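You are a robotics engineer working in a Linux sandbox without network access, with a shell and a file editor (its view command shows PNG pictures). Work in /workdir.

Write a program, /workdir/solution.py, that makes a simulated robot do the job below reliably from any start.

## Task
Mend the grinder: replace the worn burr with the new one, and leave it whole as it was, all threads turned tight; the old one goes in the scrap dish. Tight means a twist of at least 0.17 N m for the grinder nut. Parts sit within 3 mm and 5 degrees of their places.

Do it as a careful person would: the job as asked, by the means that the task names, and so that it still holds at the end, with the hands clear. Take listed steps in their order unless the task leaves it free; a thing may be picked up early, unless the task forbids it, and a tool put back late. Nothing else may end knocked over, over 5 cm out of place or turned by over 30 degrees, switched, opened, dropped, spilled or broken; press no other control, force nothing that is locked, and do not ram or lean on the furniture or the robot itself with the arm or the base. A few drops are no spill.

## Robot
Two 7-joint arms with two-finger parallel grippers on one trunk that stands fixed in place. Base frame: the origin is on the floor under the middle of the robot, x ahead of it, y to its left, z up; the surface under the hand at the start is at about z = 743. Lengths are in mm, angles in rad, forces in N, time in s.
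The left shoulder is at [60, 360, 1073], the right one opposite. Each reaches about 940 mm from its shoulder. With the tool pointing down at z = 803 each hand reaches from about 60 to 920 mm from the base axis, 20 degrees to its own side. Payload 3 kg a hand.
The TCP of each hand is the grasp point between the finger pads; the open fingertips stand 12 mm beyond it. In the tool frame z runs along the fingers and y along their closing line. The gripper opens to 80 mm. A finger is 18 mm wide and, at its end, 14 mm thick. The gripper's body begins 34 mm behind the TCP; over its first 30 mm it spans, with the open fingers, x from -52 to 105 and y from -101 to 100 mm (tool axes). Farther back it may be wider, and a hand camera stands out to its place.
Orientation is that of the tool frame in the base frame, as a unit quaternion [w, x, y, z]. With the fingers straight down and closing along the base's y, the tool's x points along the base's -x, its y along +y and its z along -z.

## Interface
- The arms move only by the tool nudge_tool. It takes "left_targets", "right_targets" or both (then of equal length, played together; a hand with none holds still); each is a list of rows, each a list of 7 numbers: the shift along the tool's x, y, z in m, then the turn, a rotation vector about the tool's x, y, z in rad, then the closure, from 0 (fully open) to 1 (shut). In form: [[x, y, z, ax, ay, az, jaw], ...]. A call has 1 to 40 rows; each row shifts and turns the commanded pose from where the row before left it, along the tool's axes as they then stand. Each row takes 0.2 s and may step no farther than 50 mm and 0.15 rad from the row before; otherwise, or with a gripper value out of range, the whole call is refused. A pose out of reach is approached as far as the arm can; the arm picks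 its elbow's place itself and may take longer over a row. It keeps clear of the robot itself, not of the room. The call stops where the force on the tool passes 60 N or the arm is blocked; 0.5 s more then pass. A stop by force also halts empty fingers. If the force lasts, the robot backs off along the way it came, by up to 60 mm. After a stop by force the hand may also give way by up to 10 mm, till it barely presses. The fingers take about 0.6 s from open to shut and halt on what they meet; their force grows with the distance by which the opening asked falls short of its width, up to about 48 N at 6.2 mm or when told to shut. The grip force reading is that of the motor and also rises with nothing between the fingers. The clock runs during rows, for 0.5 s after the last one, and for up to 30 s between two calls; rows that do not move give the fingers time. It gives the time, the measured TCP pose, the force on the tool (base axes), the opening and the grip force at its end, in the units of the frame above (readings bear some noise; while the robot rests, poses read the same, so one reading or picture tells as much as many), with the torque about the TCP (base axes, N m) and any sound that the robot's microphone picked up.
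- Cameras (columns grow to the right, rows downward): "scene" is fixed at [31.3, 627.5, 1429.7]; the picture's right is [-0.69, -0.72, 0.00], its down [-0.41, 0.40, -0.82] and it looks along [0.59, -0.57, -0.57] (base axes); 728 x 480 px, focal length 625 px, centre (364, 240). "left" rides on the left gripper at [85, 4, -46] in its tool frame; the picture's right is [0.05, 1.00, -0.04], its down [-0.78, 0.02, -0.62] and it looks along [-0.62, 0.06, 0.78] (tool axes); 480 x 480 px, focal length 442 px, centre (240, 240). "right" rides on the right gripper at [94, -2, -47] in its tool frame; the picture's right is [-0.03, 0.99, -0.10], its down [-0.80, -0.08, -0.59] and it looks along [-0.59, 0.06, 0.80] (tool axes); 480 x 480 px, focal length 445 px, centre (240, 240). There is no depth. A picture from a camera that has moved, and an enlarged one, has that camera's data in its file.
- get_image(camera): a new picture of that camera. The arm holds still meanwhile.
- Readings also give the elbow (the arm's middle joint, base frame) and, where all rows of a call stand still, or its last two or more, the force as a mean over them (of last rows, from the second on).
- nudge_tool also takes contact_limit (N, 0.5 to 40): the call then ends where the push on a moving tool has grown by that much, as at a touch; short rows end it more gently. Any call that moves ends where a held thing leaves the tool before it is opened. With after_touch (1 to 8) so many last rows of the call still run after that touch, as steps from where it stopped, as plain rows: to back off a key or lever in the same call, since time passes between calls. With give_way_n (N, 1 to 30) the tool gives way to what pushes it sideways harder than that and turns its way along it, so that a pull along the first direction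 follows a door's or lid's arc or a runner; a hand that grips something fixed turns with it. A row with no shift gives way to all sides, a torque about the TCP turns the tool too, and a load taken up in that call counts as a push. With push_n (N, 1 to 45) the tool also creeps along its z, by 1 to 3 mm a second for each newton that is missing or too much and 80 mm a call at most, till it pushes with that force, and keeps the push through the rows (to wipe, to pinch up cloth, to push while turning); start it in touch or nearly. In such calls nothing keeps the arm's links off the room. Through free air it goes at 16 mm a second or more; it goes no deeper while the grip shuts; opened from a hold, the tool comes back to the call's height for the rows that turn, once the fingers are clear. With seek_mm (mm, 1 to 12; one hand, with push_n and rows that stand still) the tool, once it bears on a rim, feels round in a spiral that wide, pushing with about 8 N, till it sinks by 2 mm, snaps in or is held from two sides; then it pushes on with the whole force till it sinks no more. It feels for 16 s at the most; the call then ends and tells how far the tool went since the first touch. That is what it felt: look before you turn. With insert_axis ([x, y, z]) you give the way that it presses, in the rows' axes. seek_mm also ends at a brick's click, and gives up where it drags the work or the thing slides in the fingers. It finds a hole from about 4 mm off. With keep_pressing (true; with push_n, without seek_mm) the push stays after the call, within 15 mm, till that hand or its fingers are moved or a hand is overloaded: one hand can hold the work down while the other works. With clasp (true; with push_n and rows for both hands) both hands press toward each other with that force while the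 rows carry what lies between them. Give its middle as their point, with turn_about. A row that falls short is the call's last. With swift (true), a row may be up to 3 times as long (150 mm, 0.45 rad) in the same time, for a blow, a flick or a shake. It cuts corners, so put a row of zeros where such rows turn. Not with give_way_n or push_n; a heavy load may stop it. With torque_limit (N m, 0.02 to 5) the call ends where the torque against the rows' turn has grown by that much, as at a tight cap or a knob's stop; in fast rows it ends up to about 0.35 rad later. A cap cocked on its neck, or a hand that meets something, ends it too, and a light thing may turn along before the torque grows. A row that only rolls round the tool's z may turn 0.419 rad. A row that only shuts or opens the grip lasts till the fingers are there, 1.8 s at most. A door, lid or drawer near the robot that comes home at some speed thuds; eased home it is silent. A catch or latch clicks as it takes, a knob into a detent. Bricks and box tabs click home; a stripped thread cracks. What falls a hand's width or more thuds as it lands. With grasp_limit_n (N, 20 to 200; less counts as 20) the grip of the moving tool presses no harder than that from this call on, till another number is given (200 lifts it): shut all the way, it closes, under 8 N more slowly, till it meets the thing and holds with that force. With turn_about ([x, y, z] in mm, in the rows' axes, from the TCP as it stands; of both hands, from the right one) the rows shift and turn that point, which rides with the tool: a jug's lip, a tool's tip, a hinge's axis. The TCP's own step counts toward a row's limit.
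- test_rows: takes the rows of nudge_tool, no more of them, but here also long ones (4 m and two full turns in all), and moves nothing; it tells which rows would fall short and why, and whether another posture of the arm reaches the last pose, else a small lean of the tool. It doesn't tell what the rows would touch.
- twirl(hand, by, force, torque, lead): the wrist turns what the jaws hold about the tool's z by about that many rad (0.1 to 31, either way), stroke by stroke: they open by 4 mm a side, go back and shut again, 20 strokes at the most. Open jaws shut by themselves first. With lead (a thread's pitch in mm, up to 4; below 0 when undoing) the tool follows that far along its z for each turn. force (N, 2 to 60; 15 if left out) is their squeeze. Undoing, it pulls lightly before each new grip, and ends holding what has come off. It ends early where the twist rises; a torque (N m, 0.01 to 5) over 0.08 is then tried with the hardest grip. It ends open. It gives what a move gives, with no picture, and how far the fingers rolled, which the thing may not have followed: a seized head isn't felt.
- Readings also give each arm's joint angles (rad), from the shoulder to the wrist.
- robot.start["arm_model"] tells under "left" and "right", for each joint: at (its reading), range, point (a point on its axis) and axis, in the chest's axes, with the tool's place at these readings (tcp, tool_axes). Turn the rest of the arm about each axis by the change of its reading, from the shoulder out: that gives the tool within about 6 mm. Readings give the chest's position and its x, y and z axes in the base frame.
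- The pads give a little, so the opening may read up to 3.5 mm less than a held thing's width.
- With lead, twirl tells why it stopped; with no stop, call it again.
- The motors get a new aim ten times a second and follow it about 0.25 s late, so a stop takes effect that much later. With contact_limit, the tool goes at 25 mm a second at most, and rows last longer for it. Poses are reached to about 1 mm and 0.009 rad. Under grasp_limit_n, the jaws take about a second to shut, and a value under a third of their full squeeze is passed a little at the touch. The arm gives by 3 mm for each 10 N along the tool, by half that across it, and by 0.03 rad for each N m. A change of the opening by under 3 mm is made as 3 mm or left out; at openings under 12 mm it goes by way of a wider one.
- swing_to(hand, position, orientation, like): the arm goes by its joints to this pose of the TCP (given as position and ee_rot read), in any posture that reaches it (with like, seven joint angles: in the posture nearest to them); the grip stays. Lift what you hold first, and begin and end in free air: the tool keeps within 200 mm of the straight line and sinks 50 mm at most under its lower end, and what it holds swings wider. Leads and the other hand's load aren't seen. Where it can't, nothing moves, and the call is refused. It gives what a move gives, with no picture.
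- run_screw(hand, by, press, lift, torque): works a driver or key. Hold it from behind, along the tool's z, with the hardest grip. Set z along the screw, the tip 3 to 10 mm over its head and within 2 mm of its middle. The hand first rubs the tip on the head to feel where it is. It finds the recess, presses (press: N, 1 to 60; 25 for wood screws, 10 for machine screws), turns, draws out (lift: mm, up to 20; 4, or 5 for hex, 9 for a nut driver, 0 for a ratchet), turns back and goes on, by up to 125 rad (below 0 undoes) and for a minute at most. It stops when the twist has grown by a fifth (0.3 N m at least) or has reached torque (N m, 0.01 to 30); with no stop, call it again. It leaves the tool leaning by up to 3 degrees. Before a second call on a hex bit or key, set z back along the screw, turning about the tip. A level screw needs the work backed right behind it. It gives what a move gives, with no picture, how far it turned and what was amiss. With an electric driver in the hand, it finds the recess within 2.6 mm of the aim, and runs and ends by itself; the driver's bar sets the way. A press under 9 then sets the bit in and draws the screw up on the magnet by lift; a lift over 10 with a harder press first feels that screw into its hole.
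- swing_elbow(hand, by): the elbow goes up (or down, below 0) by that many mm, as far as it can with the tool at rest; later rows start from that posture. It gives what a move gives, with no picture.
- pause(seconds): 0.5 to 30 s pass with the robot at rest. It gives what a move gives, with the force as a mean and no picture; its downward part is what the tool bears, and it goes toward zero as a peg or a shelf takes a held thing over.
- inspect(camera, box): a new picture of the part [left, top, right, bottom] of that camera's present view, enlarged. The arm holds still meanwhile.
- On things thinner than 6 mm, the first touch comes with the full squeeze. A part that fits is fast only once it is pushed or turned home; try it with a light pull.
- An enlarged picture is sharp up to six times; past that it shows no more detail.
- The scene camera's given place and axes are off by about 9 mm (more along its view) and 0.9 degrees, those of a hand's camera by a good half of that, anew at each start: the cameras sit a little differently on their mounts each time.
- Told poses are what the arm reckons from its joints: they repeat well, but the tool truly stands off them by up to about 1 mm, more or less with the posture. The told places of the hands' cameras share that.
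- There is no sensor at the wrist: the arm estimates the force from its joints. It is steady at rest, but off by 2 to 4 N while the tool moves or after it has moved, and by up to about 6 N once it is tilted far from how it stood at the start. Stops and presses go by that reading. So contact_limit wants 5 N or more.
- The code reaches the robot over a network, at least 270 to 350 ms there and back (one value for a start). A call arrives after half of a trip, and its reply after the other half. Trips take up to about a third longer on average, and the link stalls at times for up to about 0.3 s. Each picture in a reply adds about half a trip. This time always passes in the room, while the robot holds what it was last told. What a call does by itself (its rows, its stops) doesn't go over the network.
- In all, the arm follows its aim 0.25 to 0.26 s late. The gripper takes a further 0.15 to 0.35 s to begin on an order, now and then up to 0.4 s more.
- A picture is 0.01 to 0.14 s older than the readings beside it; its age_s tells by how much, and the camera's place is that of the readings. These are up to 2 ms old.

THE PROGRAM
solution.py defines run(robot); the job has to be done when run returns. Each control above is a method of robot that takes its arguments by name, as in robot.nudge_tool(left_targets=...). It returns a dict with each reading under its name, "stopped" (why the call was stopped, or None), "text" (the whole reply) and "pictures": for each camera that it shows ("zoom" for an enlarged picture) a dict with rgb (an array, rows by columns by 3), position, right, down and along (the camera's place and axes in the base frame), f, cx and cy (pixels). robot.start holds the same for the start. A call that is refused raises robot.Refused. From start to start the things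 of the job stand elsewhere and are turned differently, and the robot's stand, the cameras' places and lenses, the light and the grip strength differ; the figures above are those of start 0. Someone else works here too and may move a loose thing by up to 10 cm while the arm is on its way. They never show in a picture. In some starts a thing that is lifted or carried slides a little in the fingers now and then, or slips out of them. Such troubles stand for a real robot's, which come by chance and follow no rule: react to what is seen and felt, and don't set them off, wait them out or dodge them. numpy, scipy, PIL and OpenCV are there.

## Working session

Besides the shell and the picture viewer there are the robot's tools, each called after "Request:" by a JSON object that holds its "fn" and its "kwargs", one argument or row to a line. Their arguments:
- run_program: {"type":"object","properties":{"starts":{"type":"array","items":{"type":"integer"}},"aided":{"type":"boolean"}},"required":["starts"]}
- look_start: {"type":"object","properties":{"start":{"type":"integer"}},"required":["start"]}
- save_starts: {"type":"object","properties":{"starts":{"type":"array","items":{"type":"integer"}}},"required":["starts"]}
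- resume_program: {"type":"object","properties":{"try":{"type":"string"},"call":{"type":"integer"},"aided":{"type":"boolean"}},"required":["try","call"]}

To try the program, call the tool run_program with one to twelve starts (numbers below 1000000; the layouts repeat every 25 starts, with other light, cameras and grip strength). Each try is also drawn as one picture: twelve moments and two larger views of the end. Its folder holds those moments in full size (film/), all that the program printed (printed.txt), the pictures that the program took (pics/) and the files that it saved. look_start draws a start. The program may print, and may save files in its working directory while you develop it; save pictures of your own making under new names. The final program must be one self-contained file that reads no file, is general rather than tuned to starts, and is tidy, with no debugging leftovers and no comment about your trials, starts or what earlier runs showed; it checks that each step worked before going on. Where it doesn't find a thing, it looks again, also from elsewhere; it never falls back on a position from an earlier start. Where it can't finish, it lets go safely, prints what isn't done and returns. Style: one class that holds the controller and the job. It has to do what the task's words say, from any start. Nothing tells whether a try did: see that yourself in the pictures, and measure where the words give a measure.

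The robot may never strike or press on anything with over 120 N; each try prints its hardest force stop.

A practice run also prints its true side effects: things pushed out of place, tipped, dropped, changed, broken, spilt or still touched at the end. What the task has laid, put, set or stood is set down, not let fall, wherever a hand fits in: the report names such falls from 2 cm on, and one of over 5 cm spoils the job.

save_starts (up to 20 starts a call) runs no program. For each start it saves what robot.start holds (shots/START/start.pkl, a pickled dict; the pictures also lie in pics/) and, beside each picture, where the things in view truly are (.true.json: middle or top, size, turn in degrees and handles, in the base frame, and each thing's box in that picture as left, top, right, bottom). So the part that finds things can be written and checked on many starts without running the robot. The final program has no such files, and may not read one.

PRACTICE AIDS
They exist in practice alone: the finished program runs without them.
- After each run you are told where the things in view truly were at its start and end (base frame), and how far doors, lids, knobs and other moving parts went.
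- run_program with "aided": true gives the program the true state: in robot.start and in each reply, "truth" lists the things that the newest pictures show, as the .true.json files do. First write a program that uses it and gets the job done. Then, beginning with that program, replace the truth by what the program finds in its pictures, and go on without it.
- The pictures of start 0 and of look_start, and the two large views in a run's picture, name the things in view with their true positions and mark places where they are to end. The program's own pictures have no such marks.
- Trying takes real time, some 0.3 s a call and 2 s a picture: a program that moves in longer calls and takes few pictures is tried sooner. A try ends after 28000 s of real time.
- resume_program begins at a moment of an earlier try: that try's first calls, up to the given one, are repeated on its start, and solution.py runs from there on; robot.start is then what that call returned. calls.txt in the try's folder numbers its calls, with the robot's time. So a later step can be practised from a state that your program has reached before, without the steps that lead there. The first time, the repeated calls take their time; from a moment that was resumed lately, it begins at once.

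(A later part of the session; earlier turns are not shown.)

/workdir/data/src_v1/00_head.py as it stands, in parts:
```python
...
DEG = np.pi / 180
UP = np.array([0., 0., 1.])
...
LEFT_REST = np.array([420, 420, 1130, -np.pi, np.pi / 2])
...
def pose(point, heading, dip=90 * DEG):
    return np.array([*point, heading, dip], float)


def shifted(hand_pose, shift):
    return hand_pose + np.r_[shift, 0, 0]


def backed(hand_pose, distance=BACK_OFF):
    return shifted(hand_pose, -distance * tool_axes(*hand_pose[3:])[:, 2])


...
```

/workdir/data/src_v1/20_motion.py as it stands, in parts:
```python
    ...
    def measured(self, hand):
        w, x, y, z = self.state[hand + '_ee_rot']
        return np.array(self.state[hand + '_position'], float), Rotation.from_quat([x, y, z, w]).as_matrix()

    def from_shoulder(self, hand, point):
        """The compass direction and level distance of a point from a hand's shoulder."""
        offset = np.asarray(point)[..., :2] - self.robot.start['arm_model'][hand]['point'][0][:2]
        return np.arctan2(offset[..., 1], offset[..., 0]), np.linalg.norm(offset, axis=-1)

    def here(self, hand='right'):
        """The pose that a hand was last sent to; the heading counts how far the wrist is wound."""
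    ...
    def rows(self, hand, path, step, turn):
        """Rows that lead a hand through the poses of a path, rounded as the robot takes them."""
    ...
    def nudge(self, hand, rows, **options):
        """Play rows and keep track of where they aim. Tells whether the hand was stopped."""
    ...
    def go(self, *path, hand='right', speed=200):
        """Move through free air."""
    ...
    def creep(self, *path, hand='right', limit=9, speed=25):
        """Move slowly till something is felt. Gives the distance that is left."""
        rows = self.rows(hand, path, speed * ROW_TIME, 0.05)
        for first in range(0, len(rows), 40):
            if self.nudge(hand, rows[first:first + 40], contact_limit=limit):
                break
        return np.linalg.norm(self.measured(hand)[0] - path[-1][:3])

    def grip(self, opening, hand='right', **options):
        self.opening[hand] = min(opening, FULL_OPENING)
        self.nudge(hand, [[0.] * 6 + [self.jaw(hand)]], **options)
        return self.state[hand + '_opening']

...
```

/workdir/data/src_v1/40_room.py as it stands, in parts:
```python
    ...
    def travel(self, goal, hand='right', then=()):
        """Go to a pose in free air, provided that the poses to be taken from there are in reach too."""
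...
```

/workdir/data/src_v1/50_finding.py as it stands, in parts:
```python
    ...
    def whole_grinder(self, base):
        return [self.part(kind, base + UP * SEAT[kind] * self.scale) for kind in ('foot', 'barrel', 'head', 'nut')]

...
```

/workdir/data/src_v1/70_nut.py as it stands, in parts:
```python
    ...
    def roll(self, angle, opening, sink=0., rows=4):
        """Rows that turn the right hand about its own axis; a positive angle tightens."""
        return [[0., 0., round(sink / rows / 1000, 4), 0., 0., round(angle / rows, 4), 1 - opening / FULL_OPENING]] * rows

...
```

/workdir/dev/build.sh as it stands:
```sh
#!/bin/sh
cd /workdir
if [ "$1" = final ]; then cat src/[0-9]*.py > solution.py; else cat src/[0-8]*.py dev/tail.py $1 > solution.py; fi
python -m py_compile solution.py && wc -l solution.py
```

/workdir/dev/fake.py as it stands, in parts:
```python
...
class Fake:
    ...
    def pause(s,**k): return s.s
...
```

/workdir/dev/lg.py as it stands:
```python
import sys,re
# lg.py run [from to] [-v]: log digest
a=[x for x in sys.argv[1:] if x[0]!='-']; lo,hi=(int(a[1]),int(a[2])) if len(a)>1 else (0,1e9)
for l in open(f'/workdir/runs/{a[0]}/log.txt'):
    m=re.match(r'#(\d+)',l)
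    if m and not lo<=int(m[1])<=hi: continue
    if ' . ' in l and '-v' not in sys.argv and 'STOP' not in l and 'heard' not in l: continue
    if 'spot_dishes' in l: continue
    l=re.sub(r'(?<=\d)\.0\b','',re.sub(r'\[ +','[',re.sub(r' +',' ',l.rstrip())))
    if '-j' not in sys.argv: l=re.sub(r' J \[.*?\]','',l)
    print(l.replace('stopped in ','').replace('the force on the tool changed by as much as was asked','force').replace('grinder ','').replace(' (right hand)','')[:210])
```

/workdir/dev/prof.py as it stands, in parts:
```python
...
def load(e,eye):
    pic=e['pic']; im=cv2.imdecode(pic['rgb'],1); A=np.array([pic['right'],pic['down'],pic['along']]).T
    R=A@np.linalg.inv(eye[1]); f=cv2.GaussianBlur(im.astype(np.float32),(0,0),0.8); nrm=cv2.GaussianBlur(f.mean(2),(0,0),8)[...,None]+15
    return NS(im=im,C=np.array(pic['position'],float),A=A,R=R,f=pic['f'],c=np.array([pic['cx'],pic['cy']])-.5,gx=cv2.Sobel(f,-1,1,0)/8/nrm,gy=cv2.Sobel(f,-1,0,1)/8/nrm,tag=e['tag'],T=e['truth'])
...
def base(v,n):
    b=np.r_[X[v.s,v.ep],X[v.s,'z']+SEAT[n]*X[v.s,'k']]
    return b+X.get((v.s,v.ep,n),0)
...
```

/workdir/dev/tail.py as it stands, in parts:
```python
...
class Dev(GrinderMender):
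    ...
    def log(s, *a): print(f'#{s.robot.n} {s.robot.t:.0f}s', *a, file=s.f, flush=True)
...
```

```bash
cd /workdir; ls runs/023_start0 runs/023_start0/film | head -40; python dev/lg.py 023_start14 | grep -v TRUE | cut -c1-180
```

```text
runs/023_start0:
calls.txt
film
film.png
log.txt
pics
printed.txt
solution.py
state.pkl

runs/023_start0/film:
00_0s.png
01_29s.png
02_55s.png
03_92s.png
04_128s.png
05_164s.png
06_208s.png
07_261s.png
08_324s.png
09_454s.png
10_560s.png
11_668s.png
#49 74s calibrate -> True
#49 74s == lay_aside nut
#50 74s spot True 0.73 foot [712.7 -97.6 810.5] tilt 0 err [-0.3 -0.6 -0.5] truetilt 0 | worn burr [712.7 -97.6 762.5] tilt 0
#50 74s find nut -> nut [712.8 -97.4 886.7] tilt 0 err [-0.2 -0.4 -0.3] truetilt 0
#53 79s spot True 0.76 foot [712.1 -97.6 810.5] tilt 0 err [-0.9 -0.6 -0.5] truetilt 0 | worn burr [712.1 -97.6 762.5] tilt 0
#56 86s spot True 0.75 foot [712 -97.7 810.5] tilt 0 err [-1 -0.7 -0.5] truetilt 0 | worn burr [712 -97.7 762.5] tilt 0
#64 100s steady ->
#67 107s spot True 0.73 foot [712.3 -97.8 810.5] tilt 0 err [0.3 -0.8 -0.5] truetilt 0 | worn burr [712.3 -97.8 762.5] tilt 0
#100 248s unscrew ->
#106 261s set_down ->
#111 273s lay_aside nut -> False
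#111 273s == lay_aside nut
#112 273s spot True 0.64 nut [729.5 -339.8 740.6] tilt 0 err [-0.5 -0.8 -0.4] truetilt 0
#112 273s find nut -> nut [729.5 -339.8 740.6] tilt 0 err [-0.5 -0.8 -0.4] truetilt 0
#112 273s lay_aside nut -> True
#112 273s == lay_aside head
#115 277s spot True 0.68 foot [712.3 -97.6 810.5] tilt 0 err [-0.7 0.4 -0.5] truetilt 0 | worn burr [712.3 -97.6 762.5] tilt 0
#115 277s find head -> head [712.5 -97.9 857.3] tilt 0 err [0.5 -0.9 -1.7] truetilt 0
#118 280s spot True 0.72 foot [712.4 -97.3 810.5] tilt 0 err [-0.6 0.7 -0.5] truetilt 0 | worn burr [712.4 -97.3 762.5] tilt 0
#121 287s pick head -> True
#127 301s set_down ->
#127 301s lay_aside head -> False
#127 301s == lay_aside head
#128 301s spot True 0.92 head [818 -368.5 753.5] tilt 0 err [-0 -0.5 -0.5] truetilt 0
#128 301s find head -> head [818 -368.5 753.5] tilt 0 err [-0 -0.5 -0.5] truetilt 0
#128 301s lay_aside head -> True
#128 301s == lay_aside barrel
#131 304s spot True 0.71 foot [712.3 -98.3 810.5] tilt 0 err [-0.7 -0.3 -0.5] truetilt 0 | worn burr [712.3 -98.3 762.5] tilt 0
#131 304s find barrel -> barrel [711.1 -97 799.6] tilt 0 err [-0.9 -1 0.6] truetilt 0
#134 310s spot True 0.85 foot [712.7 -98.7 810.5] tilt 0 err [-0.3 -0.7 -0.5] truetilt 0 | worn burr [712.7 -98.7 762.5] tilt 0
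#137 318s pick barrel -> True
#143 332s set_down ->
#143 332s lay_aside barrel -> False
#143 332s == lay_aside barrel
#144 332s spot True 0.82 barrel [886.1 -214.5 779] tilt 0 err [0.1 -0.5 -0] truetilt 0
#144 332s find barrel -> barrel [886.1 -214.5 779] tilt 0 err [0.1 -0.5 -0] truetilt 0
#144 332s lay_aside barrel -> True
#144 332s == scrap worn burr
#150 341s spot True 0.69 foot [712.4 -98.3 810.5] tilt 0 err [-0.6 -0.3 -0.5] truetilt 0 | worn burr [711.9 -98.1 761.8] tilt 0 err [-0.1 -1.1 -0.2] truetilt 0
#150 341s find worn burr -> worn burr [711.9 -98.1 761.8] tilt 0 err [-0.1 -1.1 -0.2] truetilt 0
#153 346s spot True 0.78 foot [712.7 -98.6 810.5] tilt 0 err [-0.3 -0.6 -0.5] truetilt 0 | worn burr [711.9 -97.7 761.8] tilt 0 err [-0.1 -0.7 -0.2] truetilt 0
#156 354s pick worn burr -> True
#162 368s set_down ->
#162 368s scrap worn burr -> False
#162 368s == scrap worn burr
#166 370s not in reach right [664.5 107.5 889.1] [217.7 85]
#169 379s spot True 0.79 worn burr [698.7 132.3 746.3] tilt 0 err [-0.3 -0.7 0.3] truetilt 0
#169 379s find worn burr -> worn burr [698.7 132.3 746.3] tilt 0 err [-0.3 -0.7 0.3] truetilt 0
#169 379s scrap worn burr -> True
#169 379s == put_on new burr
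#172 383s spot True 0.66 foot [712.5 -98.6 810.5] tilt 0 err [-0.5 -0.6 -0.5] truetilt 0
#172 383s find_stack ->
#181 399s confirm new burr -> new burr [525.2 -7.3 746.2] tilt 2 err [0.2 -0.3 0.2] truetilt 0
#181 399s hunt new burr ->
#181 399s find new burr -> new burr [525.2 -7.3 746.2] tilt 2 err [0.2 -0.3 0.2] truetilt 0
#184 404s spot True 0.79 new burr [525.4 -7 746.2] tilt 2 err [0.4 -0 0.2] truetilt 0
#187 411s pick new burr -> True
#188 411s not in reach right [712 -101.9 774.2] [81.8 22]
#196 436s slide_on ->
#196 436s put_on new burr -> False
#196 436s == put_on new burr
#197 436s spot True 0.77 foot [712.7 -98.7 810.5] tilt 0 err [-0.3 -0.7 -0.5] truetilt 0 | new burr [712.9 -99.1 762.7] tilt 0 err [-0.1 -0.1 0.7] truetilt 0
#197 436s find new burr -> new burr [712.9 -99.1 762.7] tilt 0 err [-0.1 -0.1 0.7] truetilt 0
#197 436s put_on new burr -> True
#197 436s == put_on barrel
#198 436s spot True 0.78 foot [712.7 -98.6 810.5] tilt 0 err [-0.3 -0.6 -0.5] truetilt 0 | new burr [713 -99.2 762.8] tilt 0 err [-0 -0.2 0.8] truetilt 0
#198 436s find_stack ->
#201 443s spot True 0.77 barrel [886 -214.5 779] tilt 0 err [0 -0.5 -0] truetilt 0
#201 443s find barrel -> barrel [886 -214.5 779] tilt 0 err [0 -0.5 -0] truetilt 0
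#202 443s not in reach right [886 -214.5 786.1] [280 10]
#203 443s not in reach right [886 -214.5 786.1] [280 10]
#204 443s not in reach right [886 -214.5 786.1] [115 10]
#205 443s not in reach right [886 -214.5 786.1] [115 10]
#206 443s not in reach right [886 -214.5 786.1] [130 10]
#207 443s not in reach right [886 -214.5 786.1] [130 10]
#208 443s not in reach right [886 -214.5 786.1] [145 10]
#209 443s not in reach right [886 -214.5 786.1] [145 10]
#210 443s not in reach right [886 -214.5 786.1] [160 10]
#211 443s not in reach right [886 -214.5 786.1] [160 10]
#211 443s pick barrel -> False
#214 450s spot True 0.83 barrel [886 -214.4 779] tilt 0 err [-0 -0.4 -0] truetilt 0
#217 457s pick barrel -> True
#222 466s set_down ->
#222 466s put_on barrel -> False
#222 466s == put_on barrel
#225 469s spot True 0.69 foot [712.5 -98.8 810.5] tilt 0 err [-0.5 -0.8 -0.5] truetilt 0 | new burr [712.8 -99.3 762.8] tilt 0 err [-0.2 -0.3 0.8] truetilt 0
#225 469s find_stack ->
#228 472s spot True 0.77 barrel [880 -220.5 779] tilt 0 err [0 -0.5 -0] truetilt 0
#228 472s find barrel -> barrel [880 -220.5 779] tilt 0 err [0 -0.5 -0] truetilt 0
#229 472s not in reach right [880 -220.5 786.1] [279.7 10]
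#230 472s not in reach right [880 -220.5 786.1] [279.7 10]
#231 472s not in reach right [880 -220.5 786.9] [114.7 10]
#232 472s not in reach right [880 -220.5 786.9] [114.7 10]
#233 472s not in reach right [880 -220.5 786.1] [129.7 10]
#234 472s not in reach right [880 -220.5 786.1] [129.7 10]
#235 472s not in reach right [880 -220.5 786.1] [144.7 10]
#236 472s not in reach right [880 -220.5 786.1] [144.7 10]
#237 472s not in reach right [880 -220.5 786.1] [159.7 10]
#238 472s not in reach right [880 -220.5 786.1] [159.7 10]
#238 472s pick barrel -> False
#241 480s spot False 0.14 barrel [880 -220.5 779] tilt 0 err [53 -51.5 -0] truetilt 0
#241 480s !! pick barrel LookupError('the barrel is not where it was')
#241 480s !! put_on barrel LookupError('the barrel is not where it was')
#243 484s recover ->
#243 484s == put_on barrel
#246 487s spot True 0.64 foot [712.2 -98.9 810.5] tilt 0 err [-0.8 -0.9 -0.5] truetilt 0 | new burr [712.4 -99.4 762.8] tilt 0 err [-0.6 -0.4 0.8] truetilt 0
#246 487s find_stack ->
#249 490s spot False 0.05 barrel [880 -220.5 779] tilt 0 err [53 -51.5 -0] truetilt 0
#252 494s spot True 0.68 foot [712.1 -98.8 810.5] tilt 0 err [-0.9 -0.8 -0.5] truetilt 0 | new burr [712.5 -99.3 762.8] tilt 0 err [-0.5 -0.3 0.8] truetilt 0
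#252 494s find_stack ->
#261 510s confirm barrel -> barrel [826.8 -169.2 779.2] tilt 0 err [-0.2 -0.2 0.2] truetilt 0
#261 510s hunt barrel ->
#261 510s find barrel -> barrel [826.8 -169.2 779.2] tilt 0 err [-0.2 -0.2 0.2] truetilt 0
#262 510s not in reach right [826.9 -169.2 786.2] [44 10]
#266 526s spot True 0.84 barrel [826.9 -169.2 779.2] tilt 0 err [-0.1 -0.2 0.2] truetilt 0
#269 533s pick barrel -> True
#274 548s . feel_down>creep r 9 [712.6 -97.7 72.8] [82 10] e [0 0 0] F [-3.1 -1.8 2] Tz -0.17 op 51.1 STOP row 9: force; the
#276 551s slide_on ->
#276 551s put_on barrel -> False
#276 551s == put_on barrel
#277 551s spot True 0.88 foot [712.5 -98.8 810.5] tilt 0 err [-0.5 -0.8 -0.5] truetilt 0 | barrel [712.4 -98.1 799.4] tilt 0 err [-0.6 -1.1 0.4] truetilt 0
#277 551s find barrel -> barrel [712.4 -98.1 799.4] tilt 0 err [-0.6 -1.1 0.4] truetilt 0
#277 551s put_on barrel -> True
#277 551s == put_on head
#278 551s spot True 0.88 foot [712.5 -98.8 810.5] tilt 0 err [-0.5 -0.8 -0.5] truetilt 0 | barrel [712.4 -98 799.4] tilt 0 err [-0.6 -1 0.4] truetilt 0
#278 551s find_stack ->
#281 557s spot True 0.82 head [818.2 -368.6 753.5] tilt 0 err [0.2 -0.6 -0.5] truetilt 0
#281 557s find head -> head [818.2 -368.6 753.5] tilt 0 err [0.2 -0.6 -0.5] truetilt 0
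#284 562s spot True 0.88 head [817.9 -368.5 753.5] tilt 0 err [-0.1 -0.5 -0.5] truetilt 0
#287 569s pick head -> True
#290 573s spot True 0.79 foot [712.5 -98.4 810.5] tilt 0 err [-0.5 -0.4 -0.5] truetilt 0 | barrel [712.4 -97.4 799.4] tilt 0 err [-0.6 -0.4 0.4] truetilt 0
#292 580s . feel_down>creep r 6 [713 -97.9 128.1] [202 90] e [0 0 0] F [-0.6 0.7 2.6] Tz 0.1 op 53.8 STOP row 6: force; the
#294 583s slide_on ->
#294 583s put_on head -> False
#294 583s == put_on head
#295 583s spot True 0.81 foot [712.4 -98.3 810.5] tilt 0 err [-0.6 -0.3 -0.5] truetilt 0 | head [712.7 -97.8 858.1] tilt 0 err [-0.3 0.2 -0.9] truetilt 0
#295 583s find head -> head [712.7 -97.8 858.1] tilt 0 err [-0.3 0.2 -0.9] truetilt 0
#295 583s put_on head -> True
#295 583s == put_on nut
#296 583s spot True 0.82 foot [712.4 -98.3 810.5] tilt 0 err [-0.6 -0.3 -0.5] truetilt 0 | head [712.9 -97.7 858.1] tilt 0 err [-0.1 0.3 -0.9] truetilt 0
#296 583s find_stack ->
#299 588s spot True 0.63 nut [729.6 -339.8 740.6] tilt 0 err [-0.4 -0.8 -0.4] truetilt 0
#299 588s find nut -> nut [729.6 -339.8 740.6] tilt 0 err [-0.4 -0.8 -0.4] truetilt 0
#302 594s spot True 0.66 foot [712.3 -98.6 810.5] tilt 0 err [-0.7 -0.6 -0.5] truetilt 0 | head [712.9 -97.9 858.1] tilt 0 err [-0.1 0.1 -0.9] truetilt 0
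#305 600s spot True 0.67 foot [712.2 -98.8 810.5] tilt 0 err [-0.8 -0.8 -0.5] truetilt 0 | head [712.8 -97.9 858.1] tilt 0 err [-0.2 0.1 -0.9] truetilt 0
#313 614s steady ->
#316 619s spot True 0.67 nut [729.4 -340 740.6] tilt 0 err [-0.6 -1 -0.4] truetilt 0
#319 625s pick nut -> True
#322 630s spot False 0.48 foot [712.2 -98.8 810.5] tilt 0 err [-0.8 0.2 -0.5] truetilt 0 | head [712.8 -97.9 858.1] tilt 0 err [-0.2 1.1 -0.9] truetilt 0
#322 630s !! screw_on LookupError('the is not where it was')
#322 630s !! put_on nut LookupError('the is not where it was')
#328 644s set_down ->
#333 655s recover ->
#333 655s == put_on nut
#336 658s spot True 0.68 foot [712.5 -99.1 810.5] tilt 0 err [-0.5 -0.1 -0.5] truetilt 0 | head [712.8 -98.5 858] tilt 0 err [-0.2 -0.5 -1] truetilt 1
#336 658s find_stack ->
#339 661s spot True 0.57 nut [730.8 -340.9 740.6] tilt 0 err [-0.2 -0.9 -0.4] truetilt 0
#339 661s find nut -> nut [730.8 -340.9 740.6] tilt 0 err [-0.2 -0.9 -0.4] truetilt 0
#342 667s spot True 0.71 foot [712.9 -99.1 810.5] tilt 0 err [-0.1 -0.1 -0.5] truetilt 0 | head [712.8 -98.4 858] tilt 0 err [-0.2 -0.4 -1] truetilt 1
#345 673s spot True 0.7 foot [713 -99.3 810.5] tilt 0 err [0 -0.3 -0.5] truetilt 0 | head [712.6 -98.4 858] tilt 0 err [-0.4 -0.4 -1] truetilt 1
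#353 687s steady ->
#356 691s spot True 0.73 nut [731.1 -340.7 740.6] tilt 0 err [0.1 -0.7 -0.4] truetilt 0
#359 697s pick nut -> True
#362 703s spot True 0.54 foot [715 -101.5 810.5] tilt 0 err [1 -2.5 -0.5] truetilt 0 | head [714.5 -100.5 858] tilt 0 err [1.5 -1.5 -1] truetilt 0
#377 745s . screw_on>tighten r 5 [715 -101.5 167.9] [275 90] e [0 0 0] F [-3 1.7 2.2] Tz 0.01 op 21.7 STOP row 4: the torque grew by the amount asked; the commanded pose is
#379 750s . screw_on>tighten r 5 [715.3 -101.4 166.3] [305 90] e [0 0 0] F [0.3 2.1 1.2] Tz -0.06 op 22 STOP row 3: the torque grew by the amount asked; the commanded pose is
#423 867s . screw_on>tighten r 5 [714.9 -101.4 162] [239 90] e [0 0 0] F [-2 1 2.2] Tz -0.07 op 21.9 STOP row 5: the torque grew by the amount asked; the commanded pose is
#425 872s . screw_on>tighten r 5 [715.2 -100.8 161.2] [304 90] e [0 0 0] F [1.7 1.3 0.7] Tz -0.06 op 21.4 STOP row 3: the torque grew by the amount asked; the commanded pose is
#427 876s . screw_on>tighten r 5 [715 -100.8 161] [301 91] e [0 0 0] F [-0.5 -0.1 2.3] Tz 0.03 op 21.4 STOP row 3: the torque grew by the amount asked; the commanded pose is
#429 881s . screw_on>tighten r 5 [714.7 -100.2 161.1] [308 90] e [0 0 0] F [-0.1 -0.2 1.1] Tz -0.12 op 21.4 STOP row 3: the torque grew by the amount asked; the commanded pose is
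#431 885s . screw_on>tighten r 5 [714.6 -100.3 160.8] [304 90] e [0 0 0] F [-1.1 -0.9 1.7] Tz -0.1 op 21.4 STOP row 3: the torque grew by the amount asked; the commanded pose is
#433 890s . screw_on>tighten r 5 [714.8 -100.4 161.1] [316 90] e [0 0 0] F [-0.3 1.5 0.9] Tz -0.14 op 21.4 STOP row 2: the torque grew by the amount asked; the commanded pose is
#435 894s . screw_on>tighten r 5 [714.7 -100.2 160.4] [291 90] e [0 0 0] F [-0.7 -0.3 0.2] Tz -0.01 op 21.4 STOP row 3: the torque grew by the amount asked; the commanded pose is
#437 898s . screw_on>tighten r 5 [714.5 -100.6 160.5] [315 90] e [0 0 0] F [-0.8 0.2 0.7] Tz 0.05 op 21.8 STOP row 2: the torque grew by the amount asked; the commanded pose is
#439 903s . screw_on>tighten r 5 [714.3 -100 160.7] [317 90] e [0 0 0] F [-1.7 0.1 2.6] Tz -0.04 op 21.4 STOP row 2: the torque grew by the amount asked; the commanded pose is
#441 907s . screw_on>tighten r 5 [714.3 -100.6 160.7] [314 90] e [0 0 0] F [0 -0.9 0.8] Tz -0.33 op 21.4 STOP row 2: the torque grew by the amount asked; the commanded pose is
#443 910s screw_on ->
#448 921s put_on nut -> False
#448 921s == put_on nut
#449 921s spot True 0.72 foot [724.9 -89.6 810.5] tilt 0 err [-0.1 -0.6 -0.5] truetilt 0 | nut [724.8 -89.3 886.2] tilt 0 err [-0.2 -0.3 -0.8] truetilt 0
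#449 921s find nut -> nut [724.8 -89.3 886.2] tilt 0 err [-0.2 -0.3 -0.8] truetilt 0
#449 921s put_on nut -> True
#449 921s END scale 0.9606454032944799 table 733.217010732717 eye [5.3 1.4 -7.9] real 1811.0810997486115
```

```bash
cd /workdir
python - <<'E'
import json
t=json.load(open('/workdir/shots/0/pics/000_scene.true.json')) if __import__('os').path.exists('/workdir/shots/0/pics/000_scene.true.json') else None
print(str(t)[:900])
E
cat > dev/x_stick.py <<'E'

def by_truth(m):
    T = m.robot.T; f = T['grinder foot']
    m.scale = f['size'][2] / 160.8; m.table = f['centre'][2] - f['size'][2] / 2
    m.things = {p.kind: p for p in m.whole_grinder(np.array([*f['centre'][:2], m.table]))}
def RESUME(m):
    by_truth(m); T = m.robot.T
    m.go(LEFT_REST, hand='left')
    m.go(pose([450, -420, 1130], m.here()[3]))
    b = m.things['barrel']; heading = m.from_shoulder('left', b.base)[0] - 62 * DEG
    m.travel(backed(pose(b.base + UP * 55, heading, 3 * DEG), 90), 'left')
    for level, limit in [(55, 200), (52, 200), (58, 200), (49, 200), (61, 200), (46, 200), (43, 200), (40, 200), (65, 200), (70, 200), (76, 200), (82, 200), (55, 30), (52, 30), (55, 200)]:
        c0 = np.array(T['grinder barrel']['centre'], float)
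        hold = pose([*c0[:2], b.base[2] + level * m.scale], heading, 3 * DEG)
        m.creep(hold, hand='left', limit=15)
        o1 = m.grip(0, 'left', grasp_limit_n=limit); z1 = m.measured('left')[0][2]
        f0 = m.state['left_ft_force'][2]
        m.nudge('left', m.rows('left', [shifted(m.here('left'), -UP * 10)], 2, 0.05))
        o2 = m.state['left_opening']; z2 = m.measured('left')[0][2]; f1 = m.state['left_ft_force'][2]
        m.nudge('left', m.rows('left', [np.r_[m.here('left')[:2], z2, hold[3:]]], 3, 0.05))
        c1 = np.array(T['grinder barrel']['centre'], float)
        m.grip(80, 'left')
        c2 = np.array(T['grinder barrel']['centre'], float)
        m.log('RES', level, limit, 'open', round(o1 / m.scale, 1), round(o2 / m.scale, 1), 'slid', round(z2 - z1, 1), 'F', round(f1 - f0, 1), 'drag', c2 - c1, T['grinder barrel']['tilt'])
    m.grip(0, 'left')
    try:
        m.nudge('left', [[0.] * 6 + [1.]] * 8, push_n=24, insert_axis=[-1, 0, 0.05], keep_pressing=True)
        m.log('RES keep', m.state['text'][-900:])
        m.nudge('right', m.roll(1, 80), torque_limit=0.02)
        m.log('RES after stop', m.state['stopped'], m.state['left_ft_force'])
        r = m.robot.pause(seconds=2); m.log('RES', r['left_ft_force'], r['left_position'])
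        m.grip(80, 'left')
        m.log('RES', m.state['left_ft_force'], m.state['left_position'])
    except m.robot.Refused as e: m.log('RES refused', e)
E
dev/build.sh dev/x_stick.py
```

```text
{'time_s': 0.0, 'things': [{'name': 'grinder foot', 'centre': [401.0, 61.0, 821.0], 'size': [65.0, 65.0, 157.0], 'yaw': -144.0, 'tilt': 0, 'foot_top_z': [743.0, 900.0], 'box': [454, 342, 499, 374]}, {'name': 'burr', 'centre': [390.0, 204.0, 756.0], 'size': [39.0, 39.0, 18.0], 'yaw': -31.0, 'tilt': 0, 'foot_top_z': [747.0, 765.0], 'box': [404, 396, 433, 427]}, {'name': 'grinder barrel', 'centre': [401.0, 61.0, 810.0], 'size': [59.0, 59.0, 93.0], 'yaw': -144.0, 'tilt': 0, 'foot_top_z': [763.0, 856.0], 'box': [457, 297, 504, 363]}, {'name': 'grinder head', 'centre': [401.0, 61.0, 870.0], 'size': [57.0, 57.0, 42.0], 'yaw': -144.0, 'tilt': 0, 'foot_top_z': [849.0, 891.0], 'box': [462, 274, 505, 312]}, {'name': 'grinder nut', 'centre': [401.0, 62.0, 899.0], 'size': [23.0, 23.0, 15.0], 'yaw': -78.0, 'tilt': 0, 'foot_top_z': [892.0, 907.0], 'box': [476, 267, 495, 285]}, {'name': 'mill scrap', 't
1343 solution.py
```

Request:
{"fn": "run_program", "kwargs": {
  "starts": [0,13],
  "aided": true
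}}

```text
start 0: the program ran to its end; ended at 150 s after 84 calls; force stops 0; side effects: none; picture: runs/024_start0/film.png
truly, at the start (base frame, mm): grinder foot middle [401.0, 61.0, 821.0], turned -144.0 degrees; burr middle [390.0, 204.0, 756.0], turned -31.0 degrees; grinder barrel middle [401.0, 61.0, 810.0], turned -144.0 degrees; grinder head middle [401.0, 61.0, 870.0], turned -144.0 degrees; grinder nut middle [401.0, 62.0, 899.0], turned -78.0 degrees; mill scrap top [549.0, 132.0, 747.0], turned -172.0 degrees; box leaflet middle [923.0, -259.0, 880.0], turned -80.0 degrees; scrap dish middle [549.0, 132.0, 749.0], turned -172.0 degrees; spares dish middle [388.0, 219.0, 749.0], turned -82.0 degrees; grinder leaflet middle [848.0, 169.0, 880.0], turned -80.0 degrees
truly, at the end (base frame, mm): burr middle [390.0, 204.0, 756.0], turned -31.0 degrees; grinder barrel middle [412.0, 58.0, 810.0], turned -149.0 degrees; grinder head middle [412.0, 57.0, 870.0], turned -149.0 degrees; scrap dish middle [549.0, 132.0, 749.0], turned -172.0 degrees; spares dish middle [388.0, 219.0, 749.0], turned -82.0 degrees; grinder leaflet middle [848.0, 169.0, 880.0], turned -80.0 degrees

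start 13: the program ran to its end; ended at 144 s after 84 calls; force stops 0; side effects: none; picture: runs/024_start13/film.png
truly, at the start (base frame, mm): grinder foot middle [347.0, -161.0, 828.0], turned -85.0 degrees; burr middle [385.0, 0.0, 761.0], turned 37.0 degrees; grinder barrel middle [347.0, -161.0, 816.0], turned -85.0 degrees; grinder head middle [347.0, -161.0, 877.0], turned -85.0 degrees; grinder nut middle [347.0, -161.0, 906.0], turned -85.0 degrees; mill scrap top [520.0, -149.0, 752.0], turned -133.0 degrees; spares dish middle [372.0, -8.0, 754.0], turned -98.0 degrees
truly, at the end (base frame, mm): grinder foot middle [341.0, -163.0, 828.0], turned -86.0 degrees; burr middle [385.0, 0.0, 761.0], turned 37.0 degrees; grinder barrel middle [341.0, -163.0, 816.0], turned -86.0 degrees; grinder head middle [341.0, -163.0, 877.0], turned -86.0 degrees; grinder nut middle [341.0, -163.0, 906.0], turned -86.0 degrees; mill scrap top [520.0, -149.0, 752.0], turned -133.0 degrees; spares dish middle [372.0, -8.0, 754.0], turned -98.0 degrees; scrap dish middle [520.0, -149.0, 754.0], turned -133.0 degrees
```

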